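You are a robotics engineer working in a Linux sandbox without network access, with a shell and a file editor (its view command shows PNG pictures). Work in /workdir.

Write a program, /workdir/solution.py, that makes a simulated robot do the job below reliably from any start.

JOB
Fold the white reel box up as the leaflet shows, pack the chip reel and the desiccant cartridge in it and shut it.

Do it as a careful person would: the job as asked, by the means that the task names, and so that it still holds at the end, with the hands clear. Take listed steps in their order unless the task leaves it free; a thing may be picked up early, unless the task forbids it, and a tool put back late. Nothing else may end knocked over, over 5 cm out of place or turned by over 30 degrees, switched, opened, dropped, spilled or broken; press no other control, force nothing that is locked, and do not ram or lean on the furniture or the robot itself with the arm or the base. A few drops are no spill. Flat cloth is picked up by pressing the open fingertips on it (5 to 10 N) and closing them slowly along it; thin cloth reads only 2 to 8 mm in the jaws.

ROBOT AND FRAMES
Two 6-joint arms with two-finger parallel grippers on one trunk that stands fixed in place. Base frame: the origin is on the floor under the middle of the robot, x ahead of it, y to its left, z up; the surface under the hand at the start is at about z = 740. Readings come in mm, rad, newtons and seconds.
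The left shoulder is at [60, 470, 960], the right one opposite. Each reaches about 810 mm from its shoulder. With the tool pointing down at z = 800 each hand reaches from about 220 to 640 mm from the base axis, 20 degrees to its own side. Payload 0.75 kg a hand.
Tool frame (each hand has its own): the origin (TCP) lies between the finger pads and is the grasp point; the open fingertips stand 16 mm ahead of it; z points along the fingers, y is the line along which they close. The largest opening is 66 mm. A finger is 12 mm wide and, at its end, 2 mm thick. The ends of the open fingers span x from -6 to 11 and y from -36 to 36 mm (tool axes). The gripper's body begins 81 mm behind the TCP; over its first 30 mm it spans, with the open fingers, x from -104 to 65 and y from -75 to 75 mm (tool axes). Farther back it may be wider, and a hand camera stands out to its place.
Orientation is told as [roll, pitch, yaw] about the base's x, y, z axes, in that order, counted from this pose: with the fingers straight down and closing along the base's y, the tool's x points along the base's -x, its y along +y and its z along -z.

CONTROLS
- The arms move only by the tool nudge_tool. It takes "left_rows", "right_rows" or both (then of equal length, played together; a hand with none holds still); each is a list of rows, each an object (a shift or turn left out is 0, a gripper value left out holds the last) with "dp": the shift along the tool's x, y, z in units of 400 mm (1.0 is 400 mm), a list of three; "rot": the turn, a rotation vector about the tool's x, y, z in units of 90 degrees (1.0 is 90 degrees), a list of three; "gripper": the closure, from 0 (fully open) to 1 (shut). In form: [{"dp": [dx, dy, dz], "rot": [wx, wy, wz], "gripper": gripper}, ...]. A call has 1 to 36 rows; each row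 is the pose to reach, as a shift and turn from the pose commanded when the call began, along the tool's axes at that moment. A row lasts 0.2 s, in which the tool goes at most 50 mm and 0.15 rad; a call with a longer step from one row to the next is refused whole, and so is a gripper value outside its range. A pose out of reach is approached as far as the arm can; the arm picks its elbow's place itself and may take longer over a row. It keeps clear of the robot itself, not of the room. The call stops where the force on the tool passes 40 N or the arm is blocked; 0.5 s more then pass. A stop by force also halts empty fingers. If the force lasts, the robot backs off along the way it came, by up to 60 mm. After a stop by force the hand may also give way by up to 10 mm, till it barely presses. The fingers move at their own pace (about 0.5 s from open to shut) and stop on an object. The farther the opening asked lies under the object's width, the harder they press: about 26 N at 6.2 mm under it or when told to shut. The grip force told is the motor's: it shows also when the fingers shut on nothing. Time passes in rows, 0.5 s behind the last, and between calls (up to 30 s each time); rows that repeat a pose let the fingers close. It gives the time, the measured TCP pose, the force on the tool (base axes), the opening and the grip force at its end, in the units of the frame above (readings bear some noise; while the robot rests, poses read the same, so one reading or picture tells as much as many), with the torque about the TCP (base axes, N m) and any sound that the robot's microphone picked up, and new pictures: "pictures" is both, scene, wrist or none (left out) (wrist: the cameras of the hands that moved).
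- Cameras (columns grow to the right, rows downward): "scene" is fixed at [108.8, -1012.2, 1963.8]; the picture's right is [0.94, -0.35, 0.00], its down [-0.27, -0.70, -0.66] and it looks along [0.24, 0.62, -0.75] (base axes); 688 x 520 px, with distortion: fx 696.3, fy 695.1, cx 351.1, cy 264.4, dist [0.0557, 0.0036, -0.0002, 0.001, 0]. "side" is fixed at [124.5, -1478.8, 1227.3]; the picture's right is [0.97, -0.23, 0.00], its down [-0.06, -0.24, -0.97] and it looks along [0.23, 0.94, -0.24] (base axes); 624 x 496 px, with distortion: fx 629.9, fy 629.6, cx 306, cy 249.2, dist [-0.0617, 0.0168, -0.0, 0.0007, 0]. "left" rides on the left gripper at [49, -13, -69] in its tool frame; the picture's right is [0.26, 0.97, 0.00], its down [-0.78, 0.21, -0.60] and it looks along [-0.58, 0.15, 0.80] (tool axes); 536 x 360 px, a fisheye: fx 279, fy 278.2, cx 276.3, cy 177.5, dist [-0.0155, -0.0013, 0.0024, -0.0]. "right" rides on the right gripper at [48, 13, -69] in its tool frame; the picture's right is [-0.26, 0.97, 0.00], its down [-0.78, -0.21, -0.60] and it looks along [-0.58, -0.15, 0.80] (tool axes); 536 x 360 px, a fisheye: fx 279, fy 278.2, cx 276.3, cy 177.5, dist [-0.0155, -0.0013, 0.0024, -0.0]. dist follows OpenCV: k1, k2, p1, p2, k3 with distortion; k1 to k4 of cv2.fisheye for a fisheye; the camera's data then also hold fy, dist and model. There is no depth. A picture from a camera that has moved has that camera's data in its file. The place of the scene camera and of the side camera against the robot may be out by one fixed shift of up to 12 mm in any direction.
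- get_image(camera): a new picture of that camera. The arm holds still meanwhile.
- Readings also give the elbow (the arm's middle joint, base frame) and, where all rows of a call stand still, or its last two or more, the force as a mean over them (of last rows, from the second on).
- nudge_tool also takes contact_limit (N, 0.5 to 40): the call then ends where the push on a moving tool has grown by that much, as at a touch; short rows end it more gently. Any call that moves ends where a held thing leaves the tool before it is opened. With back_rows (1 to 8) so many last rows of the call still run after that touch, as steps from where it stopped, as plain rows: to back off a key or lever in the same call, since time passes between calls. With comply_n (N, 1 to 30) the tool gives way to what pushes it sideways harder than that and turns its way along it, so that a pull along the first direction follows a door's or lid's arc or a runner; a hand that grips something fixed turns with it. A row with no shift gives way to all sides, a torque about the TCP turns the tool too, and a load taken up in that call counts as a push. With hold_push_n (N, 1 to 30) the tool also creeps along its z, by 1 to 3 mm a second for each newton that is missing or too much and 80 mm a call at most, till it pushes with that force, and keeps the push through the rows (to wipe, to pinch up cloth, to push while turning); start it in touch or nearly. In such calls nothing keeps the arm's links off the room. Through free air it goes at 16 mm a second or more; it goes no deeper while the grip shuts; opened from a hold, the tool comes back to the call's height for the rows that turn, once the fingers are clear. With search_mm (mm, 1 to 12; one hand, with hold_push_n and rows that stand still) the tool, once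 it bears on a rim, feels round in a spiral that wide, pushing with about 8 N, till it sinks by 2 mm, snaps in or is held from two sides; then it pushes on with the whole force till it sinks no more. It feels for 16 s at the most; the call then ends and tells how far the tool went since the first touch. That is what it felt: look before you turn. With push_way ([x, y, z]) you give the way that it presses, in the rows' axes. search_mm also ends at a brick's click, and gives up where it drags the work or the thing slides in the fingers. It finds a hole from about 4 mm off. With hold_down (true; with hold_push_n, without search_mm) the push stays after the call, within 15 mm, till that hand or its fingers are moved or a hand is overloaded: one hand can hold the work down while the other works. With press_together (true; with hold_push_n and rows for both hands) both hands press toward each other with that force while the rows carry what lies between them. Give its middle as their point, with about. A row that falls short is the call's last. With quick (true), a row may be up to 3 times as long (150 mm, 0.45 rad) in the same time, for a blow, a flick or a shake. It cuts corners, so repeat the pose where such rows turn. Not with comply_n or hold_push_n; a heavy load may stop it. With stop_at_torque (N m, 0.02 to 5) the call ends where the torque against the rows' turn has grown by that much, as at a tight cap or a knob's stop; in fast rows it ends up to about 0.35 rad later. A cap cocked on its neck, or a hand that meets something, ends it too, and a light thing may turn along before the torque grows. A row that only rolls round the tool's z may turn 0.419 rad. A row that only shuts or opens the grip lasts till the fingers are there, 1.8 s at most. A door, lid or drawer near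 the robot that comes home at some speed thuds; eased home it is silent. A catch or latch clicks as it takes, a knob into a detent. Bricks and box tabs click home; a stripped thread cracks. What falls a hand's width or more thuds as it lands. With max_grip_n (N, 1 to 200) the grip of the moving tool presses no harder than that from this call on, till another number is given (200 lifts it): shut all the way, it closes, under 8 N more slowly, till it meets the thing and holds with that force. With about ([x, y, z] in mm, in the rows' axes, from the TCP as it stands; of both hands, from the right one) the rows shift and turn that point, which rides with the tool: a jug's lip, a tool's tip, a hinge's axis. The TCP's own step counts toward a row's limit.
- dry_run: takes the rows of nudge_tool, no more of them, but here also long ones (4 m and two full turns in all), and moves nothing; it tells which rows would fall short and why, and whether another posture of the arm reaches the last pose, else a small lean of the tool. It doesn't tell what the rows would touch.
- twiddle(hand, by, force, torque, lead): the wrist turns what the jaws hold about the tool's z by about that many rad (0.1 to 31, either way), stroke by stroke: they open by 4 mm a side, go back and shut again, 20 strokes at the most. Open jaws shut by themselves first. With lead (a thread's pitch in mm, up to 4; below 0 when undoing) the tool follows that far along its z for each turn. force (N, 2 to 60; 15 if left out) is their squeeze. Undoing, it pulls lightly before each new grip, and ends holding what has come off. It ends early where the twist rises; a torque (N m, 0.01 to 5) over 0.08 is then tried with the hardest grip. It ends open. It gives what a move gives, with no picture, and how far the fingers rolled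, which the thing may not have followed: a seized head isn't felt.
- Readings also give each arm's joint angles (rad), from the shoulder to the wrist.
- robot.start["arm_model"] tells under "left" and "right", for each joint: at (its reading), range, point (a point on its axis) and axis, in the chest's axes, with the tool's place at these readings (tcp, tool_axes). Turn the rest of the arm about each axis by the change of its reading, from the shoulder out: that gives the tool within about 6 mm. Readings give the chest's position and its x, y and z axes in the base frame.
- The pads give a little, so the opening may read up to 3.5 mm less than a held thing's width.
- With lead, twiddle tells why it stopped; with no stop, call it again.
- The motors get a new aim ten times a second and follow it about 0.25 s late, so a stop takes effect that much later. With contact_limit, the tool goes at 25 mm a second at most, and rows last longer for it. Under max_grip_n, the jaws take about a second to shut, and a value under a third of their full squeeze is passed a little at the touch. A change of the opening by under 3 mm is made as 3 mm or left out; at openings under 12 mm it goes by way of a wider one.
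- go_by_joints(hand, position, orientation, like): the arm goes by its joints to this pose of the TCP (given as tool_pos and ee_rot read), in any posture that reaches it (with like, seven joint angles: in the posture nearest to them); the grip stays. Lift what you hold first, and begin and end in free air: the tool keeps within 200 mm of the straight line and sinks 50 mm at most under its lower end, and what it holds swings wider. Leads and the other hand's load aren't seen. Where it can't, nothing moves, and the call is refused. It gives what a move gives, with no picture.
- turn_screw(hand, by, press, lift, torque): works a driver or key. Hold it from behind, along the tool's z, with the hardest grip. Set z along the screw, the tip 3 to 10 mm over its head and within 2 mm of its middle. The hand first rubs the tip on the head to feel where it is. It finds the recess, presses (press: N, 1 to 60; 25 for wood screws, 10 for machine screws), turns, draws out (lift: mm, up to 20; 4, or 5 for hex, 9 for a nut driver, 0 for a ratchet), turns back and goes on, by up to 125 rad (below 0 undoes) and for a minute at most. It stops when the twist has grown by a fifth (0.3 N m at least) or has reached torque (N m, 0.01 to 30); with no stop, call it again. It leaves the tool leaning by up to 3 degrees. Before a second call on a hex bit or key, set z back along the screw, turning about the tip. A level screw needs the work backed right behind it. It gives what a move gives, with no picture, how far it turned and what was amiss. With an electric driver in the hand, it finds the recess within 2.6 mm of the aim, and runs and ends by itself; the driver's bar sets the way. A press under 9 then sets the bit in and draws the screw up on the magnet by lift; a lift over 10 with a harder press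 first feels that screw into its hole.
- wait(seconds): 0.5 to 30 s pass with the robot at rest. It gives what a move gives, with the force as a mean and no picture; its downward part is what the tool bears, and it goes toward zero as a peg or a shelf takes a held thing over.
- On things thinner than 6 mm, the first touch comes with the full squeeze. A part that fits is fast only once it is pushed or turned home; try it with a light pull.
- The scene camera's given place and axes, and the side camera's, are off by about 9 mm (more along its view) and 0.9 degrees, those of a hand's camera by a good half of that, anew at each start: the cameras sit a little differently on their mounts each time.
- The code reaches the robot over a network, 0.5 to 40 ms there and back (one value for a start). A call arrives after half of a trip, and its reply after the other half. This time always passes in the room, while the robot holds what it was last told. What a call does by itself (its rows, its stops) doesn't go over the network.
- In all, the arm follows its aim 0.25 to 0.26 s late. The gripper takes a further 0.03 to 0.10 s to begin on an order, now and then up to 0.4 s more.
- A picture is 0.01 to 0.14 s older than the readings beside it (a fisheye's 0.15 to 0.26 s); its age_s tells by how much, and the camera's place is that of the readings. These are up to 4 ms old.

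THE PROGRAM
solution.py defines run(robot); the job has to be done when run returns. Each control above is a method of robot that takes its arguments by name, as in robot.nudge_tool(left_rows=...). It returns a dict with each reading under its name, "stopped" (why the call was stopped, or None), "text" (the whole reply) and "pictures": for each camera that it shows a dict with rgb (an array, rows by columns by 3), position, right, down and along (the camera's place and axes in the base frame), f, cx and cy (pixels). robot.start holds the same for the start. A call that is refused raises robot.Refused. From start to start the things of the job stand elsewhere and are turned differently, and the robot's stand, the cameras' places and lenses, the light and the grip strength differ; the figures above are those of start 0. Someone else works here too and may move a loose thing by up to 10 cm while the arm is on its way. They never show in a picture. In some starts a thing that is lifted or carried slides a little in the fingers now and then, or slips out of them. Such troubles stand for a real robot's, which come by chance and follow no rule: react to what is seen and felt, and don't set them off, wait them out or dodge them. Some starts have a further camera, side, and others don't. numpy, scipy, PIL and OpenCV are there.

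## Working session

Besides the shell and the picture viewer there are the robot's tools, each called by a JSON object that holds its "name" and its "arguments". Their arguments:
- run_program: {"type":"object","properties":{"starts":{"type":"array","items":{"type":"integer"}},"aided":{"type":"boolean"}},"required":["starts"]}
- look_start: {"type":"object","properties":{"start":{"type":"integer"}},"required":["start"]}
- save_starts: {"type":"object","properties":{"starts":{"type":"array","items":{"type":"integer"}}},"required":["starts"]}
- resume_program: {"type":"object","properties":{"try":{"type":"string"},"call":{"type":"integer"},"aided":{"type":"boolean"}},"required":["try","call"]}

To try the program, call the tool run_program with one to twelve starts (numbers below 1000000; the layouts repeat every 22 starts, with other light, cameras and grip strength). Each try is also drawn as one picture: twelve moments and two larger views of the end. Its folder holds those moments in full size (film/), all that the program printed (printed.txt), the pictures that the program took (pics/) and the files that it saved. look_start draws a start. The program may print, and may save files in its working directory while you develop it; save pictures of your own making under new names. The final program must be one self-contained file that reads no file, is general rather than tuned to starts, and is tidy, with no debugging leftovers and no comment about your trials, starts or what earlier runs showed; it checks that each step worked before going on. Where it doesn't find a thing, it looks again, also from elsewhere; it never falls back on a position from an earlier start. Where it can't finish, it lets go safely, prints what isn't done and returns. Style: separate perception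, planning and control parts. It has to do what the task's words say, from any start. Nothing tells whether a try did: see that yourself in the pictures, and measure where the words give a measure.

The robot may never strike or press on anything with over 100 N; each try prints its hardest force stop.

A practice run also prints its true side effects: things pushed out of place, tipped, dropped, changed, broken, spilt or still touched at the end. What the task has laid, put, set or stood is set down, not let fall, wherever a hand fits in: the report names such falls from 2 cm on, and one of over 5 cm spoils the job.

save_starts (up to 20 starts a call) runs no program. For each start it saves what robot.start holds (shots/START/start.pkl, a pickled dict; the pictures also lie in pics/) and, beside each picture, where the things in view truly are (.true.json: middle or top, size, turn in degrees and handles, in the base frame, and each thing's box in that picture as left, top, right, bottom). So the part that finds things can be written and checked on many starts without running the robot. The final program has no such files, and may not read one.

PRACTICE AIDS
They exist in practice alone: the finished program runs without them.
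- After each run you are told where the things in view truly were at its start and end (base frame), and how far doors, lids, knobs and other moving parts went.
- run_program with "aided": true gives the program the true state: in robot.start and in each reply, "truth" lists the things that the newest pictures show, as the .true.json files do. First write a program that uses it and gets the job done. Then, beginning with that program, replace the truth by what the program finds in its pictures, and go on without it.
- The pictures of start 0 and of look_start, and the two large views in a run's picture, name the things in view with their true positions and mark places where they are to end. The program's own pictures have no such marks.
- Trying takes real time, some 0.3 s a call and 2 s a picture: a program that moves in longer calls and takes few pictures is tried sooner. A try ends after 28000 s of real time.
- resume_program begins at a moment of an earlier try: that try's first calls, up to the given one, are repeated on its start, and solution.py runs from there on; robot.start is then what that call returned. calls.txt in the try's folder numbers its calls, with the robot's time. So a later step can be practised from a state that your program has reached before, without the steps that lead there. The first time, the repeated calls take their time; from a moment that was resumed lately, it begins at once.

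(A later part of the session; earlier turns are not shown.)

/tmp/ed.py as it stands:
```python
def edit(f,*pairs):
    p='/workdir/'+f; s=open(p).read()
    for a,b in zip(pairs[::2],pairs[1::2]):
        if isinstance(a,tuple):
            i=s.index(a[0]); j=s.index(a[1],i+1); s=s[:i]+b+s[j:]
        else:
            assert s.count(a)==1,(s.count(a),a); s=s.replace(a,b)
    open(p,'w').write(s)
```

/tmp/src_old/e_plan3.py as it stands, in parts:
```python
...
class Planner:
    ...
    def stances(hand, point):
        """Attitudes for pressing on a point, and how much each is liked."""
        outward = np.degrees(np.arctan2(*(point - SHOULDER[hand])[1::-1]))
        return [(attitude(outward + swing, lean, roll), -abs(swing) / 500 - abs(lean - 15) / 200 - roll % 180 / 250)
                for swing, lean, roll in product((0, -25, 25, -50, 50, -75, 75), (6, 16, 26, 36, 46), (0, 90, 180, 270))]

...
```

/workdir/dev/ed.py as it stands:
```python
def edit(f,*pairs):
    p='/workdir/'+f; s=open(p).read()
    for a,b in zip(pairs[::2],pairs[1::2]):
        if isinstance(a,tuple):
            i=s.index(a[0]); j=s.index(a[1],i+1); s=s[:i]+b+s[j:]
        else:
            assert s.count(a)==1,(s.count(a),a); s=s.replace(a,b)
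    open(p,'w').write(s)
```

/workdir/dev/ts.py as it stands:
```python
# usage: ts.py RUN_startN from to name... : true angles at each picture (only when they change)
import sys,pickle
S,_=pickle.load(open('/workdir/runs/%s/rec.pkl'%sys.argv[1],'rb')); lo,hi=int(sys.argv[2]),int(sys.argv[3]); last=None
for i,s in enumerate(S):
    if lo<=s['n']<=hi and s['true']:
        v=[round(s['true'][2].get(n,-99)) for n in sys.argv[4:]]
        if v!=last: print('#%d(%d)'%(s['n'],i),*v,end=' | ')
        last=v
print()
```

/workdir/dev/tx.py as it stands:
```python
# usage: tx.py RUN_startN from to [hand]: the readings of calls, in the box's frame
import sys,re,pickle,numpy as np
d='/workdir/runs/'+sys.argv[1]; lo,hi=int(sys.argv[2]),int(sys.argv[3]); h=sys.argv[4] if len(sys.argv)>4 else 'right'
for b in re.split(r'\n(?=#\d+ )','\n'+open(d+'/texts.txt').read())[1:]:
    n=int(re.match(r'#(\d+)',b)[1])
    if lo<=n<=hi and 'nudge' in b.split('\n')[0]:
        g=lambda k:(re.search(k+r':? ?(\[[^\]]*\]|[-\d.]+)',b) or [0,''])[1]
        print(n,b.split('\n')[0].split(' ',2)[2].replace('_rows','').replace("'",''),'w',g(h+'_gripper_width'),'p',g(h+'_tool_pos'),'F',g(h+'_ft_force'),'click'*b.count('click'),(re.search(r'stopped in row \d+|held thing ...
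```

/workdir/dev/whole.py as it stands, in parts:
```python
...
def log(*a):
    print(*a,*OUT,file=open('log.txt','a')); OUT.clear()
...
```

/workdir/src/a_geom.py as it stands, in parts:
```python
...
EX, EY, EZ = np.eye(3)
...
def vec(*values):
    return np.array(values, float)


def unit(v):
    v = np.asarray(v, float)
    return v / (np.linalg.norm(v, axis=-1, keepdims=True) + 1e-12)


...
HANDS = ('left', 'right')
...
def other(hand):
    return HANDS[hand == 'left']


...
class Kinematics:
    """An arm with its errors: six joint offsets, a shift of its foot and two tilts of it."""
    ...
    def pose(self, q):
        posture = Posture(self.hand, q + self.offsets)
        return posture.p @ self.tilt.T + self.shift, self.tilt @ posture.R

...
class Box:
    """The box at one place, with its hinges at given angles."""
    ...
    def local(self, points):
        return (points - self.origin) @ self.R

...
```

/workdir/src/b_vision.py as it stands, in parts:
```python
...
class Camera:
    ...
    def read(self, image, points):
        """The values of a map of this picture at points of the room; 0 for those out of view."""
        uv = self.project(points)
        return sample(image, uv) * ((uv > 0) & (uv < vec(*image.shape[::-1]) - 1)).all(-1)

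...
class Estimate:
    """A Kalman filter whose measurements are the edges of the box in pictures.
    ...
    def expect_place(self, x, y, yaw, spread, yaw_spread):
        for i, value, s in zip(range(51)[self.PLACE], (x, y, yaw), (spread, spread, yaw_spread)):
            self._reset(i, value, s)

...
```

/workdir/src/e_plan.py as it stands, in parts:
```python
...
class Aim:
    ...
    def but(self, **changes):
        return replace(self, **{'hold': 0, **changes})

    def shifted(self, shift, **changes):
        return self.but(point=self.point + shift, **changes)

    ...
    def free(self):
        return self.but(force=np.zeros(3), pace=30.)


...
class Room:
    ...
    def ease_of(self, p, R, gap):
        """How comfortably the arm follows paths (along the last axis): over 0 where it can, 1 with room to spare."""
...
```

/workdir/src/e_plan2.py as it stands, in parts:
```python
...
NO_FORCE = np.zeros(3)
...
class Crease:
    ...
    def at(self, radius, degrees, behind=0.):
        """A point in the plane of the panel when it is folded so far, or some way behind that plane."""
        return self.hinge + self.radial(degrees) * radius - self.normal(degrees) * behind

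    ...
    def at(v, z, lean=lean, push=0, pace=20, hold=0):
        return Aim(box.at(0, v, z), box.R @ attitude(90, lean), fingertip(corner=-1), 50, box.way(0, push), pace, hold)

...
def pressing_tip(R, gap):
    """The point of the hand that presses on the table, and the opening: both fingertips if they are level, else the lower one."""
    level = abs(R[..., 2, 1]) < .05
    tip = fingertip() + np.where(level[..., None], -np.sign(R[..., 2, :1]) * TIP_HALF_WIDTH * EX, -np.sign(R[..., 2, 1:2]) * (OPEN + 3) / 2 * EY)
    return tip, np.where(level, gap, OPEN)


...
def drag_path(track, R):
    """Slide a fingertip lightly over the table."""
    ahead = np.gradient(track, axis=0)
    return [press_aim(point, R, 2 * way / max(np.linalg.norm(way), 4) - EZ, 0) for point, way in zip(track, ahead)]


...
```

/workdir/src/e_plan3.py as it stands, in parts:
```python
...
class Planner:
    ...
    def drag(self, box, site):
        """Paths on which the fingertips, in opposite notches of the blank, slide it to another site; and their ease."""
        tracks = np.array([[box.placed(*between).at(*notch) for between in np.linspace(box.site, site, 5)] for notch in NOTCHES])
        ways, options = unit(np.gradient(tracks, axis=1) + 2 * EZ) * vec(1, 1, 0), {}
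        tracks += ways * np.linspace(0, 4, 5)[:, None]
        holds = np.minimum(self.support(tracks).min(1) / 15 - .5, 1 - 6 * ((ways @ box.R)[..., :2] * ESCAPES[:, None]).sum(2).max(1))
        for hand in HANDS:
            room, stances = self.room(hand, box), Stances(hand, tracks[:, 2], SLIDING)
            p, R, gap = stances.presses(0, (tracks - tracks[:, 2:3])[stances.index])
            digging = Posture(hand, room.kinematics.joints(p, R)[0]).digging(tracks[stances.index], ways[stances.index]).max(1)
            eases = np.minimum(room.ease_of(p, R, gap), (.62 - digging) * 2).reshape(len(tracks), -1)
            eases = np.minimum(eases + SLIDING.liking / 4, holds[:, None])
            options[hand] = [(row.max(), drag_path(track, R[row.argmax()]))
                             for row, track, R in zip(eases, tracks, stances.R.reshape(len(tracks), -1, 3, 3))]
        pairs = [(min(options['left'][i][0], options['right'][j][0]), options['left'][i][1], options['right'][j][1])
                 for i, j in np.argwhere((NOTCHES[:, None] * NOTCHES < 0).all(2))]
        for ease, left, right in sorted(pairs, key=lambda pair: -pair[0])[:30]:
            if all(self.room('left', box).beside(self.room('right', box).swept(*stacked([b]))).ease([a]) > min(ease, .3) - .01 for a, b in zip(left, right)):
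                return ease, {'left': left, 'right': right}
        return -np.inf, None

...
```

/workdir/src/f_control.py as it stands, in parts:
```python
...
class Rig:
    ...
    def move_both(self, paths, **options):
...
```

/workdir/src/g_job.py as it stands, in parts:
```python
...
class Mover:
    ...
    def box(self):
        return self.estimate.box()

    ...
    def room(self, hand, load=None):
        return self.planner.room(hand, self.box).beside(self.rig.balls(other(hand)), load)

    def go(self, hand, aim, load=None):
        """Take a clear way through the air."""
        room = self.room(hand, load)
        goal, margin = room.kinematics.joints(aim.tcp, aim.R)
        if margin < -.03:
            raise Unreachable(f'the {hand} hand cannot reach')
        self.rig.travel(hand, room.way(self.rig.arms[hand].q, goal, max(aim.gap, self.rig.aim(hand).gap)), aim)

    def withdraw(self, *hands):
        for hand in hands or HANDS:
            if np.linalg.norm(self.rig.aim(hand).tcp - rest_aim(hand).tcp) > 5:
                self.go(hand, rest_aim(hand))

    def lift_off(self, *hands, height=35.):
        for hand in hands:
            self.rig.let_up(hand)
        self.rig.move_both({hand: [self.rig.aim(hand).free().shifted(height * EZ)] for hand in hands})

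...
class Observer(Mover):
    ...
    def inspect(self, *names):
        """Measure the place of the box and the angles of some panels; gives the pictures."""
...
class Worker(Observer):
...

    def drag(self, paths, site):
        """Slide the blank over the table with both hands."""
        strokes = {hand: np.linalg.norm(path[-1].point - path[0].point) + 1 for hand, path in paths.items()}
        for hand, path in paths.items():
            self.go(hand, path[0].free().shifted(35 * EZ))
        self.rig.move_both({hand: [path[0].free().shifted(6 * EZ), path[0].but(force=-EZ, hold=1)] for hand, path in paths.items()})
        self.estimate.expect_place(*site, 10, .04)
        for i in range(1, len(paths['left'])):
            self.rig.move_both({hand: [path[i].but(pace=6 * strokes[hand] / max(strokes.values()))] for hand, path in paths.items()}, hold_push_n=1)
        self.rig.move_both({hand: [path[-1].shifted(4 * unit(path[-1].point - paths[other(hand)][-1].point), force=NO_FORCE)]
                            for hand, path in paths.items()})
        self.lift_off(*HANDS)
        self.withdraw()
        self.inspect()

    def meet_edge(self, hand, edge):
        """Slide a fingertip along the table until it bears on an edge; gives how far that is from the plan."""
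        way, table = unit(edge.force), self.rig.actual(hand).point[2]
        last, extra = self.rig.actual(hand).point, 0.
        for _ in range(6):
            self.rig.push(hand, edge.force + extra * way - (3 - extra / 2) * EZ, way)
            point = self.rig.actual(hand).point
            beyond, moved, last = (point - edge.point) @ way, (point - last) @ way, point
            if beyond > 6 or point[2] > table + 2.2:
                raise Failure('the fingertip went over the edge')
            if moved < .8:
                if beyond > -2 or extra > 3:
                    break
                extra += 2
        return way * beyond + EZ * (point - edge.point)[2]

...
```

```bash
cd /workdir && for s in 22 23 24 25 26 27 29 34 40 43; do echo "== $s $(grep -h bearings runs/109_start$s/log.txt | cut -c10-90)"; grep -A1 " drag " runs/109_start$s/log.txt | grep -v "^--" | sed 's/t[0-9]* drag//; s/E(.*)//; s/[rl][0-9]*:[0-9.X]*//g' | paste - - | sed 's/[\t ]\+/ /g' | head -10 | tr '\n' ';'; echo; done; cat dev/dragan.py | head -30
```

```text
== 22 E(-1,2,-0.1) [437 -51 y13 ] edge [216.  -1.] l9:0.96 l10:0.93 l11:0.95 l12:0.84 r

== 23 E(-3,-5,-0.6) [397 -148 y12 ] edge [212.   1.] l9:0.83 l10:0.81 l11:0.95 l12:0.81
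#65 to 392 -35 -19 #65 t123 roll side+ {0.16 l a85f1s0 };
== 24 E(-2,2,-0.1) [436 159 y26 ] edge [260.   0.] l9:0.87 l10:0.85 l11:0.90 l12:0.99 r
#67 to 428 40 9 #67 t133 roll side+ {0.44 r a0f-1s-12 };
== 25 E(7,5,0.3) [465 -149 y11 ] edge [268.  -1.] l9:0.90 l10:0.96 l11:0.96 l12:0.80 r1
#68 to 428 -35 -12 #68 t138 roll side+ {0.67 l a40f1s0 };
== 26 E(1,1,-0.0) [366 -94 y-5 ] edge [216.   1.] l9:0.97 l10:0.97 l11:0.98 l12:0.98 r1
#65 to 356 215 17 => [375 203 y12 ] ;#82 to 356 215 17 => [373 206 y14 ] ;#99 to 356 215 17 => [364 212 y15 ] ;#116 to 356 215 17 #65 t130 roll side- !!the hands cannot reach the box;#137 to 356 215 17 #137 t414 roll side- {0.65 l a-40f-1s0 };#175 to 338 90 31 => [338 109 y26 ] ;#192 to 338 90 31 #175 t528 fold side- 151 18 {0.12 r a-85f-1s-24l8 ; the commanded pose is now the measured one;#590 to 374 -10 -5 => [353 56 y12 ] OFF back ear- -15/-0 OFF front ear- -13/-0 ;#633 to 374 -10 -5 #520 t1316 tilt side+ !!the hands cannot reach the box;
== 27 E(-1,1,0.0) [474 -44 y18 ] edge [260.   0.] l9:0.96 l10:0.85 l11:0.97 l12:0.98 r1
#65 to 453 -40 5 => [432 -26 y-8 ] ;#82 to 428 -35 -12 #65 t126 roll side+ {0.44 l a-40f1s12 };
== 29 E(3,4,0.4) [426 -142 y-9 ] edge [264.  -1.] l9:0.80 l10:0.95 l11:0.93 l12:0.85 r1

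== 34 E(4,0,0.1) [364 3 y21 ] edge [220.   0.] l9:0.95 l10:0.87 l11:0.97 l12:0.97 r13:0
#66 to 428 -35 17 #66 t130 roll side+ {0.26 r a0f-1s0 };#103 to 428 -35 17 #103 t221 roll side+ {0.46 r a0f-1s0 };
== 40 E(-5,3,0.5) [375 -74 y16 ] edge [208.  -1.] l9:0.90 l10:0.94 l11:0.96 l12:0.87 r1
#67 to 392 -85 2 => [375 -77 y13 ] ;#84 to 392 -85 2 => [370 -86 y9 ] ;#101 to 392 -85 2 => [371 -87 y9 ] ;#118 to 392 -85 2 #67 t141 roll side- {-0.14 r a-85f1s0 } !!the fingertip went over the edge;#155 to 392 -85 2 => [379 -86 y7 ] ;#172 to 392 -85 2 => [382 -85 y6 ] ;#189 to 392 -85 2 => [385 -86 y6 ] ;#206 to 392 -85 2 #155 t437 roll side- {0.22 r a-40f1s24 } !!the fingertip went over the edge;#245 to 392 -85 2 #245 t728 roll side- {0.25 r a-40f1s12 };#284 to 374 -35 24 #284 t835 fold side- 151 18 {0.29 r a-85f-1s12l14 };
== 43 E(1,5,0.2) [413 59 y-3 ] edge [264.  -1.] l9:0.87 l10:0.98 l11:0.93 l12:0.78 r13:
#58 to 428 40 9 => [428 52 y9 ] ;#75 to 428 65 9 #58 t112 roll side+ {0.60 r a0f-1s-12 };
exec(open('/workdir/dev/lib.py').read())
for run in sys.argv[1:]:
  run=run.replace('_','_start'); S,L=pickle.load(open(f'runs/{run}/rec.pkl','rb'))
  for n,rest in re.findall(r'#(\d+) t\d+ drag (.*)',open(f'runs/{run}/log.txt').read())[:5]:
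    n=int(n); a=[s for s in S if s['n']<=n+3][-1]; b=[s for s in S if s['n']>n+3][0]; A,B=(Box(*s['true'][0][:2],s['true'][1]) for s in(a,b)); print(run,n,rest,A.site*vec(1,1,57.3),B.site*vec(1,1,57.3))
    for h in HANDS:
        K=Kinematics(h,a['x'][Estimate.ARM[h]]); l=[e for e in L if n<e['n']<b['n'] and e['h']==h and e['force'][2]<-1]
        (p0,R0),(p1,R1),(pw,Rw)=K.pose(l[0]['meas']),K.pose(l[-1]['meas']),K.pose(l[-1]['q']); tip=pressing_tip(Rw,20)[0]; p0,p1,pw=p0+R0@tip,p1+R1@tip,pw+Rw@tip
        print('   ',h[0],'at',A.local(p0).round(),'z',Rw[:,2],'tip',tip[:2].round(),'want',(pw-p0)[:2].round(),'went',(p1-p0)[:2].round(),'card',(B.at(*A.local(p0))-p0)[:2].round(),'F',l[-1]['F'])
```

```bash
cd /workdir && python3 dev/dragan.py 109_40 109_26 109_34 109_43 | sed 's/\. / /g; s/\.\]/]/g; s/  */ /g; s/\[ /[/g' | cut -c1-170
```

```text
109_start40 67 to 392 -85 2 [375 -74 15.8] [375 -74 13.9]Traceback (most recent call last):
  File "/workdir/dev/dragan.py", line 8, in <module>
    (p0,R0),(p1,R1),(pw,Rw)=K.pose(l[0]['meas']),K.pose(l[-1]['meas']),K.pose(l[-1]['q']); tip=pressing_tip(Rw,20)[0]; p0,p1,pw=p0+R0@tip,p1+R1@tip,pw+Rw@tip
                                   ~^^^
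IndexError: list index out of range
```

```bash
cd /workdir && sed -i "s/e\['force'\]\[2\]<-1\]/e['force'][2]<-.5]/; s/pressing_tip(Rw,20)/pressing_tip(Rw,0)/; s/'F',l\[-1\]\['F'\])/'dz',(p0[2]-740).round(),(p1[2]-740).round())/; s/\[:5\]:/[:4]:/" dev/dragan.py; python3 dev/dragan.py 109_40 109_26 109_34 | sed 's/\. / /g; s/\.\]/]/g; s/  */ /g; s/\[ /[/g' | cut -c1-170
```

```text
109_start40 67 to 392 -85 2 [375 -74 15.8] [375 -74 13.9]
 l at [124 180 0] z [0.1 0.1 -1 ] tip [9 0] want [74 -39] went [76 -40] card [7 -2] dz 0.0 -0.0
 r at [-117 -177 1] z [-0.1 -0.3 -1 ] tip [-2 0] want [-28 9] went [-23 8] card [-7 2] dz 1.0 1.0
109_start40 84 to 392 -85 2 [375 -74 13.9] [375 -77 13.1]
 l at [123 181 -0] z [0.1 0.1 -1 ] tip [9 0] want [68 -37] went [71 -39] card [3 -4] dz -0.0 0.0
 r at [-118 -176 1] z [-0.1 -0.3 -1 ] tip [-2 0] want [-20 5] went [-11 3] card [-3 -2] dz 1.0 1.0
109_start40 101 to 392 -85 2 [375 -77 13.1] [370 -86 9.1]
 l at [125 181 0] z [-0 -0.1 -1 ] tip [9 0] want [64 -33] went [66 -35] card [9 -15] dz 0.0 0.0
 r at [-117 -177 1] z [-0.1 -0.3 -1 ] tip [-2 0] want [-18 9] went [-11 6] card [-18 -3] dz 1.0 1.0
109_start40 118 to 392 -85 2 [370 -86 9.1] [371 -87 8.7]
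 l at [123 179 1] z [-0 -0.1 -1 ] tip [9 0] want [56 -16] went [58 -18] card [2 -2] dz 1.0 -0.0
 r at [-119 -177 1] z [-0.1 -0.3 -1 ] tip [-2 0] want [6 14] went [8 16] card [-0 -0] dz 1.0 1.0
109_start26 65 to 356 215 17 [366 -94 -5] [384 193 8]
 l at [110 380 0] z [-0.2 -0.2 -1 ] tip [-2 0] want [-159 337] went [-158 343] card [-69 310] dz 0.0 0.0
 r at [-114 -180 1] z [-0.2 -0.1 -1 ] tip [-2 0] want [63 278] went [65 277] card [59 262] dz 1.0 -1.0
109_start26 82 to 356 215 17 [384 193 8] [375 203 12]
 l at [112 379 0] z [-0 -0.3 -1 ] tip [9 0] want [-94 25] went [-85 25] card [-36 13] dz 0.0 3.0
 r at [-116 -178 -1] z [0.2 -0.2 -1 ] tip [9 0] want [6 13] went [8 13] card [5 4] dz -1.0 -1.0
109_start26 99 to 356 215 17 [375 203 12] [373 206 14.3]
 l at [111 379 0] z [-0 -0.3 -1 ] tip [9 0] want [-56 12] went [-49 11] card [-17 4] dz 0.0 3.0
 r at [-116 -178 -1] z [0.2 -0.1 -1 ] tip [9 0] want [0 7] went [2 8] card [6 0] dz -1.0 -1.0
109_start26 116 to 356 215 17 [373 206 14.3] [364 212 15]
 l at [108 380 0] z [-0 -0.3 -1 ] tip [9 0] want [-35 7] went [-30 7] card [-14 6] dz 0.0 3.0
 r at [-117 -179 -1] z [0 0.1 -1 ] tip [9 0] want [-7 8] went [-8 8] card [-6 5] dz -1.0 -1.0
109_start34 66 to 428 -35 17 [364 3 20.8] [412 -31 17.1]
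 l at [134 175 1] z [-0.1 0.2 -1 ] tip [9 0] want [79 -45] went [82 -44] card [61 -39] dz 1.0 1.0
 r at [-109 -182 1] z [-0.3 0.1 -1 ] tip [9 0] want [48 -36] went [40 -28] card [35 -31] dz 1.0 1.0
109_start34 103 to 428 -35 17 [409 -30 17.1] [417 -34 17.3]
 l at [133 173 1] z [-0.2 -0.1 -1 ] tip [9 0] want [21 -5] went [23 -5] card [7 -4] dz 1.0 0.0
 r at [-109 -181 1] z [-0.3 -0 -1 ] tip [-2 0] want [16 -6] went [18 -5] card [9 -4] dz 1.0 0.0
```

```bash
cd /workdir && cat > dev/dragan.py <<'E'
exec(open('/workdir/dev/lib.py').read())
for run in sys.argv[1:]:
  run=run.replace('_','_start'); S,L=pickle.load(open(f'runs/{run}/rec.pkl','rb'))
  for n,rest in re.findall(r'#(\d+) t\d+ drag (.*)',open(f'runs/{run}/log.txt').read())[:4]:
    n=int(n); a=[s for s in S if s['n']<=n+3][-1]; b=[s for s in S if s['n']>n+3][0]; A,B=(Box(*s['true'][0][:2],s['true'][1]) for s in(a,b)); print(run,n,rest,A.site*vec(1,1,57.3),B.site*vec(1,1,57.3))
    E=Box(*a['x'][28:31])
    for h in HANDS:
        K=Kinematics(h,a['x'][Estimate.ARM[h]]); l=[e for e in L if n<e['n']<b['n'] and e['h']==h and e['force'][2]<-.5]
        tip=pressing_tip(K.pose(l[-1]['q'])[1],0)[0]; f=lambda q:(lambda p,R:p+R@tip)(*K.pose(q)); P=np.array([f(e['meas']) for e in l]); p0=E.local(P[0])
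        print('   ',h[0],'at',p0[:2].round(),'slip',((P[-1]-P[0]-B.at(*p0)+A.at(*p0))@B.R)[:2].round(),'z',P[:,2]-740,'Fz',np.round([e['F'][2] for e in l]))
E
python3 dev/dragan.py 109_40 109_26 109_34 109_23 109_24 109_25 | sed 's/\. / /g; s/\.\]/]/g; s/  */ /g; s/\[ /[/g; s/109_start//' | cut -c1-170; grep -A3 "^#7[3-4] " runs/109_start40/texts.txt | cut -c1-330 | head -8
```

```text
40 67 to 392 -85 2 [375 -74 15.8] [375 -74 13.9]
 l at [129 175] slip [58 -53] z [0.2 1.9 0.2 0.6 -0.1] Fz [6 2 2 3 5]
 r at [-115 -180] slip [-14 10] z [0.9 1.3 1.1 1.1 0.9] Fz [11 -3 -1 0 6]
40 84 to 392 -85 2 [375 -74 13.9] [375 -77 13.1]
 l at [67 214] slip [57 -50] z [-0 1.6 -0.1 0.3 0.1] Fz [7 3 4 3 4]
 r at [-97 -184] slip [-7 6] z [0.9 1 1 1.2 0.9] Fz [9 -2 -1 2 4]
40 101 to 392 -85 2 [375 -77 13.1] [370 -86 9.1]
 l at [72 210] slip [51 -32] z [0.1 0.9 0.3 -0.1 0.2] Fz [8 3 4 4 3]
 r at [-99 -187] slip [10 9] z [0.9 1 0.8 0.9 0.9] Fz [9 -2 -1 1 4]
40 118 to 392 -85 2 [370 -86 9.1] [371 -87 8.7]
 l at [79 193] slip [52 -25] z [1.4 3.2 1 0.1 -0.1] Fz [8 1 2 5 4]
 r at [-119 -190] slip [10 15] z [0.7 0.9 0.9 1.3 0.8] Fz [10 2 8 2 5]
26 65 to 356 215 17 [366 -94 -5] [384 193 8]
 l at [109 379] slip [-84 46] z [0.1 3.2 2.7 2.8 0.4] Fz [6 6 7 8 4]
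 r at [-115 -181] slip [7 14] z [0.8 0.7 0.1 -0.5 -1.1] Fz [13 3 3 4 6]
26 82 to 356 215 17 [384 193 8] [375 203 12]
 l at [188 329] slip [-49 16] z [0.1 -0.1 2.2 3 2.6] Fz [3 -3 1 6 5]
 r at [-121 -188] slip [4 8] z [-0.8 -0.6 -0.9 -0.9 -1 ] Fz [7 3 8 6 6]
26 99 to 356 215 17 [375 203 12] [373 206 14.3]
 l at [156 352] slip [-30 13] z [0.2 1 2.2 3.1 3.1] Fz [5 -4 -0 3 5]
 r at [-115 -185] slip [-2 8] z [-0.6 -0.6 -0.5 -0.6 -0.7] Fz [5 4 4 5 7]
26 116 to 356 215 17 [373 206 14.3] [364 212 15]
 l at [138 362] slip [-16 4] z [0 1.1 1.9 2.5 3.2] Fz [4 -5 -2 0 2]
 r at [-111 -187] slip [-1 3] z [-0.7 -0.7 -0.6 -0.6 -0.6] Fz [8 7 3 3 3]
34 66 to 428 -35 17 [364 3 20.8] [412 -31 17.1]
 l at [131 176] slip [18 -12] z [0.6 1.5 0.7 0.9 0.6] Fz [6 4 10 2 6]
 r at [-114 -180] slip [6 1] z [0.9 0.9 0.9 0.8 0.7] Fz [11 7 8 5 9]
34 103 to 428 -35 17 [409 -30 17.1] [417 -34 17.3]
 l at [127 177] slip [15 -5] z [0.8 0.4 0.7 0.6 0.4] Fz [4 7 2 4 6]
 r at [-117 -176] slip [8 -4] z [0.7 0.6 0.7 0.7 0.5] Fz [8 6 7 4 5]
23 65 to 392 -35 -19 [397 -148 12] [397 -45 -16.9]
 l at [-131 177] slip [-4 1] z [0.1 0.2 0.3 0.6 0.7] Fz [7 2 6 8 9]
 r at [112 -178] slip [3 9] z [-0.3 -0.1 -0.2 0 0.1] Fz [4 1 5 6 8]
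24 67 to 428 40 9 [436 159 26.1] [428 48 7]
 l at [131 175] slip [-3 -7] z [-0.1 0.1 0.3 0.2 -0.3] Fz [4 6 4 5 6]
 r at [-117 -176] slip [14 -10] z [2.9 1 1.2 1.8 1.7] Fz [12 -2 2 5 5]
25 68 to 428 -35 -12 [465 -149 11] [425 -58 -10]
 l at [-133 175] slip [-6 -1] z [0.6 0.3 0.3 0.3 0.4] Fz [6 2 4 7 11]
 r at [114 -177] slip [0 5] z [0.1 -0.9 -0.6 -0.5 -0.5] Fz [3 -0 1 7 6]
#73 nudge_tool {'left_rows': 4, 'right_rows': 4, 'hold_push_n': 1}
clock: 184.0
left_tool_pos: [512.3, 102.6, 758.2]
left_ee_rot: [-0.05, -0.074, 0.923]
--
#74 nudge_tool {'left_rows': 4, 'right_rows': 4, 'hold_push_n': 1}
clock: 185.4
left_tool_pos: [528.0, 90.6, 757.6]
```

```bash
cd /workdir && python3 - <<'E'
exec(open('/workdir/dev/ed.py').read())
edit('src/e_plan2.py', "2 * way / max(np.linalg.norm(way), 4) - EZ, 0)", "3 * way / max(np.linalg.norm(way), 4) - 4 * EZ, 0)")
edit('src/g_job.py', "path[0].but(force=-EZ, hold=1)]", "path[0].but(force=-4 * EZ, hold=1)]", "hold_push_n=1)", "hold_push_n=3)")
E
cat > dev/do.py <<'E'
DO='''
for i in range(2):
    g=vec(392,-85,.035); job.drag(job.planner.drag(job.box,g)[1],g)
for g in (vec(392,15,.3),vec(356,215,.3),vec(400,60,0)):
    e,p=job.planner.drag(job.box,g); print(round(e,2))
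    if e>-.1: job.drag(p,g)
'''
E
sed -i 's/\[:4\]:/[:6]:/' dev/dragan.py; dev/mk "do free whole t2" 109_start40 67
```

```text
call 67
```

{"name": "resume_program", "arguments": {"try": "109_start40", "call": 67, "aided": true}}

```text
start 40: the program ran to its end; ended at 330 s after 85 calls; force stops 0; side effects: none; picture: runs/110_start40/film.png
truly, at the start (base frame, mm): white reel box middle [375.0, -74.0, 741.0], turned 16.0 degrees; chip reel middle [496.0, -401.0, 835.0], turned -27.0 degrees; white reel box inside top [375.0, -72.0, 743.0], turned 16.0 degrees; desiccant cartridge middle [462.0, 386.0, 748.0], turned -176.0 degrees; white reel box back wall middle [338.0, 58.0, 741.0], turned to -0.0 degrees (shut 90.0, open 0.0); white reel box lid middle [301.0, 185.0, 741.0], turned to 0.0 degrees (shut 90.0, open 0.0); white reel box right back ear middle [465.0, 94.0, 741.0], turned to 0.0 degrees (shut 90.0, open 0.0); white reel box right lid wing middle [418.0, 222.0, 741.0], turned to 0.0 degrees (shut 90.0, open 0.0); white reel box front wall middle [413.0, -206.0, 741.0], turned to -0.0 degrees (shut 90.0, open 0.0); white reel box wall top middle [421.0, -233.0, 741.0], turned to -0.0 degrees (shut 90.0, open 0.0); white reel box left back ear middle [211.0, 22.0, 741.0], turned to 0.0 degrees (shut 90.0, open 0.0); white reel box left lid wing middle [183.0, 155.0, 741.0], turned to 0.0 degrees (shut 90.0, open 0.0); white reel box inner wall middle [429.0, -261.0, 741.0], turned to 0.0 degrees (shut 90.0, open 0.0); white reel box left front ear middle [286.0, -242.0, 741.0], turned to 0.0 degrees (shut 90.0, open 0.0); white reel box left side middle [248.0, -110.0, 741.0], turned to 0.0 degrees (shut 90.0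, open 0.0); white reel box lid flap middle [266.0, 308.0, 741.0], turned to 0.0 degrees (shut 90.0, open 0.0)
truly, at the end (base frame, mm): white reel box middle [405.0, 64.0, 742.0], turned -4.0 degrees; chip reel middle [496.0, -401.0, 835.0], turned -27.0 degrees; white reel box inside top [405.0, 66.0, 743.0], turned -4.0 degrees; desiccant cartridge middle [453.0, 578.0, 748.0], turned 150.0 degrees; white reel box lid middle [426.0, 332.0, 741.0], turned to 0.0 degrees (shut 90.0, open 0.0); reel holder middle [494.0, -400.0, 761.0], turned -117.0 degrees; white reel box left lid wing middle [304.0, 345.0, 742.0], turned to 0.0 degrees (shut 90.0, open 0.0); white reel box lid flap middle [436.0, 459.0, 742.0], turned to 0.0 degrees (shut 90.0, open 0.0); white reel box right lid wing middle [548.0, 326.0, 741.0], turned to -0.0 degrees (shut 90.0, open 0.0); white reel box back wall middle [415.0, 201.0, 742.0], turned to -0.0 degrees (shut 90.0, open 0.0); white reel box left back ear middle [284.0, 211.0, 742.0], turned to 0.0 degrees (shut 90.0, open 0.0); white reel box right back ear middle [547.0, 190.0, 742.0], turned to 0.0 degrees (shut 90.0, open 0.0); white reel box inner wall middle [390.0, -130.0, 742.0], turned to 0.0 degrees (shut 90.0, open 0.0); white reel box wall top middle [392.0, -102.0, 742.0], turned to -0.0 degrees (shut 90.0, open 0.0)
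truly, parts that move: white reel box back wall turns from 90 (shut) to 0 (open) degrees: -0 at the start, -0 to -0 on the way, -0 at the end; white reel box lid turns from 90 (shut) to 0 (open) degrees: 0 at the start, 0 to 0 on the way, 0 at the end; white reel box right back ear turns from 90 (shut) to 0 (open) degrees: 0 at the start, 0 to 0.1 on the way, 0 at the end; white reel box right lid wing turns from 90 (shut) to 0 (open) degrees: 0 at the start, 0 to 0 on the way, -0 at the end; white reel box front wall turns from 90 (shut) to 0 (open) degrees: -0 at the start, -0 to -0 on the way, 0 at the end; white reel box wall top turns from 90 (shut) to 0 (open) degrees: -0 at the start, -0 to 0.1 on the way, -0 at the end; white reel box left back ear turns from 90 (shut) to 0 (open) degrees: 0 at the start, 0 to 0 on the way, 0 at the end; white reel box left lid wing turns from 90 (shut) to 0 (open) degrees: 0 at the start, 0 to 0 on the way, 0 at the end
0.4
0.38
0.11
```

```bash
cd /workdir && python3 dev/dragan.py 110_40 | sed 's/\. / /g; s/\.\]/]/g; s/  */ /g; s/\[ /[/g; s/110_start//' | cut -c1-170
```

```text
Traceback (most recent call last):
  File "/workdir/dev/dragan.py", line 5, in <module>
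    n=int(n); a=[s for s in S if s['n']<=n+3][-1]; b=[s for s in S if s['n']>n+3][0]; A,B=(Box(*s['true'][0][:2],s['true'][1]) for s in(a,b)); print(run,n,rest,A.site*vec(1,1,57.3),B.site*vec(1,1,57.3))
                ~~~~~~~~~~~~~~~~~~~~~~~~~~~~~^^^^
IndexError: list index out of range
```

```bash
cd /workdir && sed -i "s/    n=int(n); a=/    n=int(n)\n    if S[0]['n']>n+3: continue\n    a=/" dev/dragan.py; python3 dev/dragan.py 110_40 | sed 's/\. / /g; s/\.\]/]/g; s/  */ /g; s/\[ /[/g; s/110_start//' | cut -c1-170
```

```text
40 84 to 392 -85 2 [374 -82 11] [373 -82 8.9]
 l at [74 201] slip [50 -31] z [-0.3 0.7 -0.1 -0 -0.2] Fz [14 3 12 4 8]
 r at [-107 -188] slip [4 5] z [0.7 1 0.9 1.1 0.8] Fz [15 4 10 6 10]
40 101 to 392 15 17 [373 -82 8.9] [404 -3 15.9]
 l at [36 396] slip [-3 23] z [0.5 0.3 -0.1 0.1 0 ] Fz [12 5 11 8 10]
 r at [-116 -185] slip [10 10] z [0.6 0.7 0.9 0.3 0.5] Fz [14 6 6 10 9]
40 118 to 356 215 17 [404 -3 15.9] [371 195 13.8]
 l at [117 359] slip [-22 30] z [0.4 0.4 0.5 1.5 3.7] Fz [10 8 7 3 7]
 r at [-116 -195] slip [13 13] z [0.2 0.3 0.2 -0.1 0 ] Fz [12 12 9 11 8]
40 135 to 400 60 0 [371 195 13.8] [405 64 -4.1]
 l at [141 150] slip [2 0] z [-0.1 0.3 -0 0.2 0.8] Fz [13 7 9 4 3]
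 r at [-121 -193] slip [12 -2] z [0.2 0.4 0.3 0.5 0.4] Fz [11 7 7 9 9]
```

```bash
cd /workdir && python3 - <<'E'
exec(open('/workdir/dev/ed.py').read())
edit('src/g_job.py', ("    def drag(self, paths, site):", "    def meet_edge"), '''    def drag(self, paths, site):
        """Clamp the blank lightly between the fingertips of both hands, and slide it over the table."""
        strokes = {hand: np.linalg.norm(path[-1].point - path[0].point) + 1 for hand, path in paths.items()}

        def clamping(hand, i, depth=6, force=3):
            aim, inward = paths[hand][i], unit(paths[other(hand)][i].point - paths[hand][i].point)
            return aim.shifted(depth * inward, force=aim.force + force * inward, pace=6 * strokes[hand] / max(strokes.values()))

        for hand, path in paths.items():
            self.go(hand, path[0].free().shifted(35 * EZ))
        self.rig.move_both({hand: [path[0].free().shifted(6 * EZ), path[0].but(force=-3 * EZ, hold=1), clamping(hand, 0).but(pace=2, hold=1)]
                            for hand, path in paths.items()})
        self.estimate.expect_place(*site, 10, .04)
        for i in range(1, len(paths['left'])):
            self.rig.move_both({hand: [clamping(hand, i)] for hand in HANDS}, hold_push_n=2)
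        self.rig.move_both({hand: [clamping(hand, -1, -2).but(force=NO_FORCE, pace=4)] for hand in HANDS})
        self.lift_off(*HANDS)
        self.withdraw()
        self.inspect()

''')
edit('src/e_plan2.py', "3 * way / max(np.linalg.norm(way), 4) - 4 * EZ, 0)", "3 * way / max(np.linalg.norm(way), 4) - 3 * EZ, 0)")
edit('src/e_plan3.py', "np.linspace(0, 4, 5)[:, None]", "np.linspace(0, 2, 5)[:, None]")
E
sed -i "s/E=Box(\*a\['x'\]\[28:31\])/E=A/" dev/dragan.py; sed -i "s/^for i in range(2):/job.inspect()\nfor i in range(1):/; s/vec(400,60,0))/vec(338,90,.54),vec(400,60,0))/" dev/do.py; dev/mk "do free whole t2" 109_start40 67
```

```text
call 67
```

{"name": "resume_program", "arguments": {"try": "109_start40", "call": 67, "aided": true}}

```text
start 40: the program ran to its end; ended at 398 s after 115 calls; force stops 0; side effects: none; picture: runs/111_start40/film.png
truly, at the start (base frame, mm): white reel box middle [375.0, -74.0, 741.0], turned 16.0 degrees; chip reel middle [496.0, -401.0, 835.0], turned -27.0 degrees; white reel box inside top [375.0, -72.0, 743.0], turned 16.0 degrees; desiccant cartridge middle [462.0, 386.0, 748.0], turned -176.0 degrees; white reel box back wall middle [338.0, 58.0, 741.0], turned to -0.0 degrees (shut 90.0, open 0.0); white reel box lid middle [301.0, 185.0, 741.0], turned to 0.0 degrees (shut 90.0, open 0.0); white reel box right back ear middle [465.0, 94.0, 741.0], turned to 0.0 degrees (shut 90.0, open 0.0); white reel box right lid wing middle [418.0, 222.0, 741.0], turned to 0.0 degrees (shut 90.0, open 0.0); white reel box front wall middle [413.0, -206.0, 741.0], turned to -0.0 degrees (shut 90.0, open 0.0); white reel box wall top middle [421.0, -233.0, 741.0], turned to -0.0 degrees (shut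 90.0, open 0.0); white reel box left back ear middle [211.0, 22.0, 741.0], turned to 0.0 degrees (shut 90.0, open 0.0); white reel box left lid wing middle [183.0, 155.0, 741.0], turned to 0.0 degrees (shut 90.0, open 0.0); white reel box inner wall middle [429.0, -261.0, 741.0], turned to 0.0 degrees (shut 90.0, open 0.0); white reel box left front ear middle [286.0, -242.0, 741.0], turned to 0.0 degrees (shut 90.0, open 0.0); white reel box left side middle [248.0, -110.0, 741.0], turned to 0.0 degrees (shut 90.0, open 0.0); white reel box lid flap middle [266.0, 308.0, 741.0], turned to 0.0 degrees (shut 90.0, open 0.0)
truly, at the end (base frame, mm): white reel box middle [354.0, 108.0, 742.0], turned 21.0 degrees; chip reel middle [496.0, -401.0, 835.0], turned -27.0 degrees; white reel box inside top [353.0, 109.0, 743.0], turned 21.0 degrees; desiccant cartridge middle [447.0, 558.0, 748.0], turned 180.0 degrees; white reel box right lid wing middle [368.0, 406.0, 742.0], turned to 0.1 degrees (shut 90.0, open 0.0); reel holder middle [494.0, -400.0, 761.0], turned -117.0 degrees; white reel box right back ear middle [427.0, 283.0, 742.0], turned to 0.1 degrees (shut 90.0, open 0.0); white reel box lid middle [256.0, 359.0, 742.0], turned to 0.0 degrees (shut 90.0, open 0.0); white reel box back wall middle [304.0, 236.0, 742.0], turned to -0.0 degrees (shut 90.0, open 0.0); white reel box lid flap middle [209.0, 477.0, 742.0], turned to 0.0 degrees (shut 90.0, open 0.0); white reel box right side middle [477.0, 156.0, 742.0], turned to -0.0 degrees (shut 90.0, open 0.0); white reel box left lid wing middle [140.0, 317.0, 742.0], turned to 0.0 degrees (shut 90.0, open 0.0); white reel box left back ear middle [181.0, 187.0, 742.0], turned to 0.1 degrees (shut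 90.0, open 0.0)
truly, parts that move: white reel box back wall turns from 90 (shut) to 0 (open) degrees: -0 at the start, -0 to -0 on the way, -0 at the end; white reel box lid turns from 90 (shut) to 0 (open) degrees: 0 at the start, 0 to 0 on the way, 0 at the end; white reel box right back ear turns from 90 (shut) to 0 (open) degrees: 0 at the start, 0 to 0.2 on the way, 0.1 at the end; white reel box right lid wing turns from 90 (shut) to 0 (open) degrees: 0 at the start, 0 to 0.1 on the way, 0.1 at the end; white reel box front wall turns from 90 (shut) to 0 (open) degrees: -0 at the start, -0 to -0 on the way, 0 at the end; white reel box wall top turns from 90 (shut) to 0 (open) degrees: -0 at the start, -0 to 0.1 on the way, -0 at the end; white reel box left back ear turns from 90 (shut) to 0 (open) degrees: 0 at the start, 0 to 0.2 on the way, 0.1 at the end; white reel box left lid wing turns from 90 (shut) to 0 (open) degrees: 0 at the start, 0 to 0 on the way, 0 at the end
0.39
0.42
0.94
-0.07
```

```bash
cd /workdir && python3 dev/dragan.py 111_40 | sed 's/\. / /g; s/\.\]/]/g; s/  */ /g; s/\[ /[/g; s/111_start//' | cut -c1-170
```

```text
40 71 to 392 -85 2 [375 -74 15.8] [399 -93 1]
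 l at [124 170] slip [-5 5] z [0.2 0.2 0.1 0 0 ] Fz [2 3 4 5 4]
 r at [-118 -177] slip [10 14] z [1 1.9 1.1 0.8 1 ] Fz [18 -4 -0 7 6]
40 88 to 392 15 17 [399 -93 1] [411 7 13.8]
 l at [100 380] slip [-32 4] z [0.3 2.7 3.1 2.9 2.7] Fz [3 3 6 5 6]
 r at [-117 -175] slip [6 11] z [1 0.8 0.9 0.7 0.6] Fz [20 9 6 7 8]
40 105 to 356 215 17 [411 7 13.8] [361 207 16.2]
 l at [103 382] slip [-4 3] z [-0 0.2 0.3 0.3 0.7] Fz [8 9 8 10 7]
 r at [-115 -170] slip [8 10] z [0.2 0.3 0.3 0 -0.1] Fz [12 8 6 10 7]
40 122 to 338 90 31 [361 207 16.2] [347 117 25.1]
 l at [121 181] slip [-14 -13] z [0.1 0.7 1.2 1.4 1.5] Fz [8 7 9 9 13]
 r at [-119 -171] slip [11 -26] z [0 0.9 0.4 0.7 1.2] Fz [11 0 5 6 6]
40 139 to 400 60 0 [347 117 25.1] [354 108 21]
 l at [125 178] slip [75 -134] z [0.3 3.3 1 0.1 -0.2] Fz [12 4 4 6 7]
 r at [-117 -174] slip [-11 -5] z [0.1 0.4 0.2 0.2 0.3] Fz [11 1 5 6 5]
```

```bash
cd /workdir && python3 - <<'E'
exec(open('/workdir/dev/ed.py').read())
edit('src/g_job.py', "path[0].but(force=-3 * EZ, hold=1)", "path[0].but(force=-4 * EZ, hold=1)", "hold_push_n=2", "hold_push_n=3", "depth=6, force=3)", "depth=6, force=2.5)")
edit('src/e_plan2.py', "4) - 3 * EZ, 0)", "4) - 4 * EZ, 0)")
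edit('src/e_plan3.py', '''            eases = np.minimum(room.ease_of(p, R, gap), (.62 - digging) * 2).reshape(len(tracks), -1)
''', '''            undercut = (stances.R[..., 2] * unit(box.origin - stances.points)).sum(1)
            eases = np.min([room.ease_of(p, R, gap), (.62 - digging) * 2, .45 + undercut], 0).reshape(len(tracks), -1)
''')
E
python3 dev/tx.py 109_start26 209 228 | cut -c1-170; python3 dev/tx.py 109_start29 455 492 left | cut -c1-170;  python3 dev/ts.py 109_start29 452 500 wing- | cut -c1-300;  python3 dev/tx.py 109_start40 664 676 | cut -c1-170
```

```text
209 {left: 26} w 66.0 p [385.6, -377.9, 1067.5] F [1.9, 0.7, -4.9]  
210 {left: 20} w 66.0 p [385.6, -377.9, 1067.5] F [2.1, 1.0, -4.2]  
211 {right: 20} w 66.0 p [250.6, -29.6, 788.0] F [0.0, -0.8, 3.3]  
214 {left: 4} w 66.0 p [250.6, -29.7, 787.9] F [0.2, 0.1, 3.1]  
215 {left: 3} w 66.0 p [250.6, -29.7, 787.9] F [0.2, -0.9, 3.8]  
218 {right: 20} w 66.0 p [268.5, -12.4, 777.8] F [3.0, 6.8, -2.5]  stopped in row 19
219 {left: 10} w 66.0 p [268.8, -12.5, 777.7] F [2.2, 5.5, -3.3]  
220 {right: 10} w 66.0 p [272.1, -10.2, 850.4] F [-0.1, 1.2, -5.4]  
221 {left: 20} w 66.0 p [272.3, -10.5, 850.4] F [0.8, 0.8, -4.9]  
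223 {right: 19} w 66.0 p [386.2, -380.3, 1075.2] F [8.7, 1.3, 1.5]  
225 {left: 24} w 66.0 p [383.6, -377.6, 1073.1] F [-3.7, -0.5, -2.8]  
228 {left: 24} w 66.0 p [383.6, -377.6, 1073.1] F [-4.1, -1.0, -2.4]  
457 {left: 4} w 29.7 p [298.6, 142.7, 760.2] F [-3.8, 2.3, 16.6]  
458 {left: 1} w 29.7 p [298.5, 142.9, 760.2] F [3.5, -4.3, 13.0]  
461 {right: 7} w 30.0 p [298.3, 142.9, 760.3] F [2.8, -3.8, 11.8]  
462 {right: 12} w 30.2 p [297.7, 142.4, 762.9] F [-0.2, 0.6, 17.7]  
463 {right: 18} w 29.7 p [299.6, 144.2, 760.8] F [0.3, -1.1, 3.3]  stopped in row 8
464 {right: 10} w 29.7 p [299.9, 144.3, 760.8] F [1.3, -2.3, 0.7]  
465 {left: 10} w 54.8 p [300.2, 139.7, 827.3] F [1.1, 0.1, -6.0]  
466 {left: 15} w 65.6 p [388.4, 371.1, 1079.0] F [1.8, -0.4, -3.7]  
468 {right: 10} w 65.6 p [387.5, 371.1, 1078.7] F [-0.7, -0.4, -2.9]  
470 {right: 16} w 65.6 p [387.5, 371.1, 1078.7] F [-0.3, 0.3, -2.0]  
473 {right: 16} w 65.6 p [387.5, 371.1, 1078.7] F [-0.4, 0.7, -3.1]  
474 {right: 17} w 65.6 p [387.5, 371.1, 1078.7] F [-0.9, 1.3, -1.7]  
475 {left: 27} w 65.6 p [305.6, 152.2, 794.2] F [0.1, -1.3, 3.5]  
478 {right: 4} w 65.6 p [305.7, 152.4, 793.8] F [-0.8, -0.1, 2.1]  
479 {right: 3} w 65.6 p [305.7, 152.4, 793.8] F [1.2, 0.1, 3.2]  
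482 {left: 19} w 65.9 p [358.4, 158.9, 796.9] F [-12.4, 8.3, 4.3]  
483 {left: 4} w 65.9 p [370.0, 156.7, 790.5] F [-13.3, 7.7, 4.3]  
484 {left: 2} w 65.9 p [373.0, 156.2, 784.0] F [-16.2, 5.5, 6.8]  
485 {left: 1} w 65.9 p [375.1, 155.9, 777.9] F [-19.6, 6.3, 8.9]  
486 {left: 2} w 65.9 p [394.8, 168.8, 777.9] F [-10.4, 2.8, 0.8]  
488 {left: 8} w 65.6 p [345.5, 163.2, 842.8] F [1.0, 0.6, -5.2]  
489 {right: 4} w 65.6 p [345.3, 163.5, 842.8] F [0.8, -0.5, -6.9]  
490 {left: 27} w 65.6 p [387.8, 372.1, 1077.1] F [1.3, -0.7, -4.7]  
491 {right: 17} w 65.6 p [387.2, 372.1, 1077.9] F [0.4, -0.8, -4.0]  
492 {left: 26} w 65.6 p [319.7, 119.3, 930.7] F [0.6, 0.2, 3.2]  
#456(78) 1 | #460(79) 0 | #472(80) 7 | #494(83) 41 | 
666 {left: 4} w 65.5 p [329.1, -285.3, 829.4] F [2.1, 1.1, 4.2]  
667 {left: 1} w 65.5 p [329.1, -285.3, 829.4] F [2.3, 1.6, 4.5]  
670 {right: 7} w 8.6 p [327.3, -287.2, 778.6] F [3.4, 0.7, 8.9]  
671 {right: 20} w 0.0 p [329.4, -267.6, 878.3] F [3.6, 3.1, 0.7]  stopped in row 8
674 {right: 13} w 0.0 p [342.6, -185.9, 1037.2] F [-7.3, -8.6, -4.2]  
675 {right: 26} w 0.0 p [329.3, -281.0, 807.9] F [-1.6, -0.7, -0.7]  stopped in row 21
676 {right: 10} w 25.0 p [331.4, -280.5, 873.0] F [0.3, 0.3, -5.8]  
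```

```bash
cd /workdir && python3 dev/ov.py "109_26:31,32 109_29:79,81,82,83" >/dev/null 2>&1 || python3 dev/ov.py "109_26:31,32" "109_29:79,81,82,83"; cat dev/ov.py | head -20; for k in "26 218" "29 463" "40 675"; do set -- $k; grep -A22 "^#$2 " runs/109_start$1/texts.txt | grep -i "stopped\|sound\|backed" | cut -c1-420; done; grep "^#175\|^#452\|^#473" runs/109_start2[69]/log.txt | cut -c1-200
```

```text
# usage: ov.py "RUN:i,j RUN:k" [scale] [cols] : shots with the estimate after each
exec(open('/workdir/dev/lib.py').read())
ims=[]
for part in sys.argv[1].split():
  run,I=part.split(':'); run=run.replace('_','_start'); I=[int(i) for i in I.split(',')]; S=load_rec(run,I)
  for i in I:
    s=S[i]; x,P,f=s['est'].fit(s['shot']); im=overlay(s['est'],s['shot'],(float(sys.argv[2]) if len(sys.argv)>2 else 1)*(.69 if s['q'] is None else 1),x)
    cv2.putText(im,'%s:%d %.2f n%d'%(run[9:],i,f.share(),f.count()),(5,16),0,.5,(0,255,255),2); ims.append(im)
sheet(ims,int(sys.argv[3]) if len(sys.argv)>3 else 3)
stopped in row 19 (right hand): the force on the tool passed its limit at 40 N (the readings are from after the stop); the commanded pose is now the measured one
stopped in row 8 (left hand): the force on the tool passed its limit at 40 N (the readings are from after the stop); the commanded pose is now the measured one
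stopped in row 21 (right hand): the force on the tool passed its limit at 48 N (the readings are from after the stop); the commanded pose is now the measured one
runs/109_start26/log.txt:#175 t528 drag  to 338 90 31
runs/109_start26/log.txt:#175 t528 fold side- 151 18 r29:0.94 r30:0.94 {0.12 r a-85f-1s-24l8 E(-1,1,-0.1)} <STOP stopped in row 19 (right hand): the force on the t> !!stopped in row 19 (right hand): t
runs/109_start29/log.txt:#452 t1137 tilt wing- r78:0.87 r79:0.86 {0.59 r a-20f-1s0 E(2,4,0.0)} <STOP stopped in row 8 (left hand): the force on the too> !!stopped in row 8 (left hand): the force on th
runs/109_start29/log.txt:#473 t1177 fold wing- 149 12 l81:0.95 l82:0.94 {0.32 l a280f1s0l14 E(1,2,0.1)}
```

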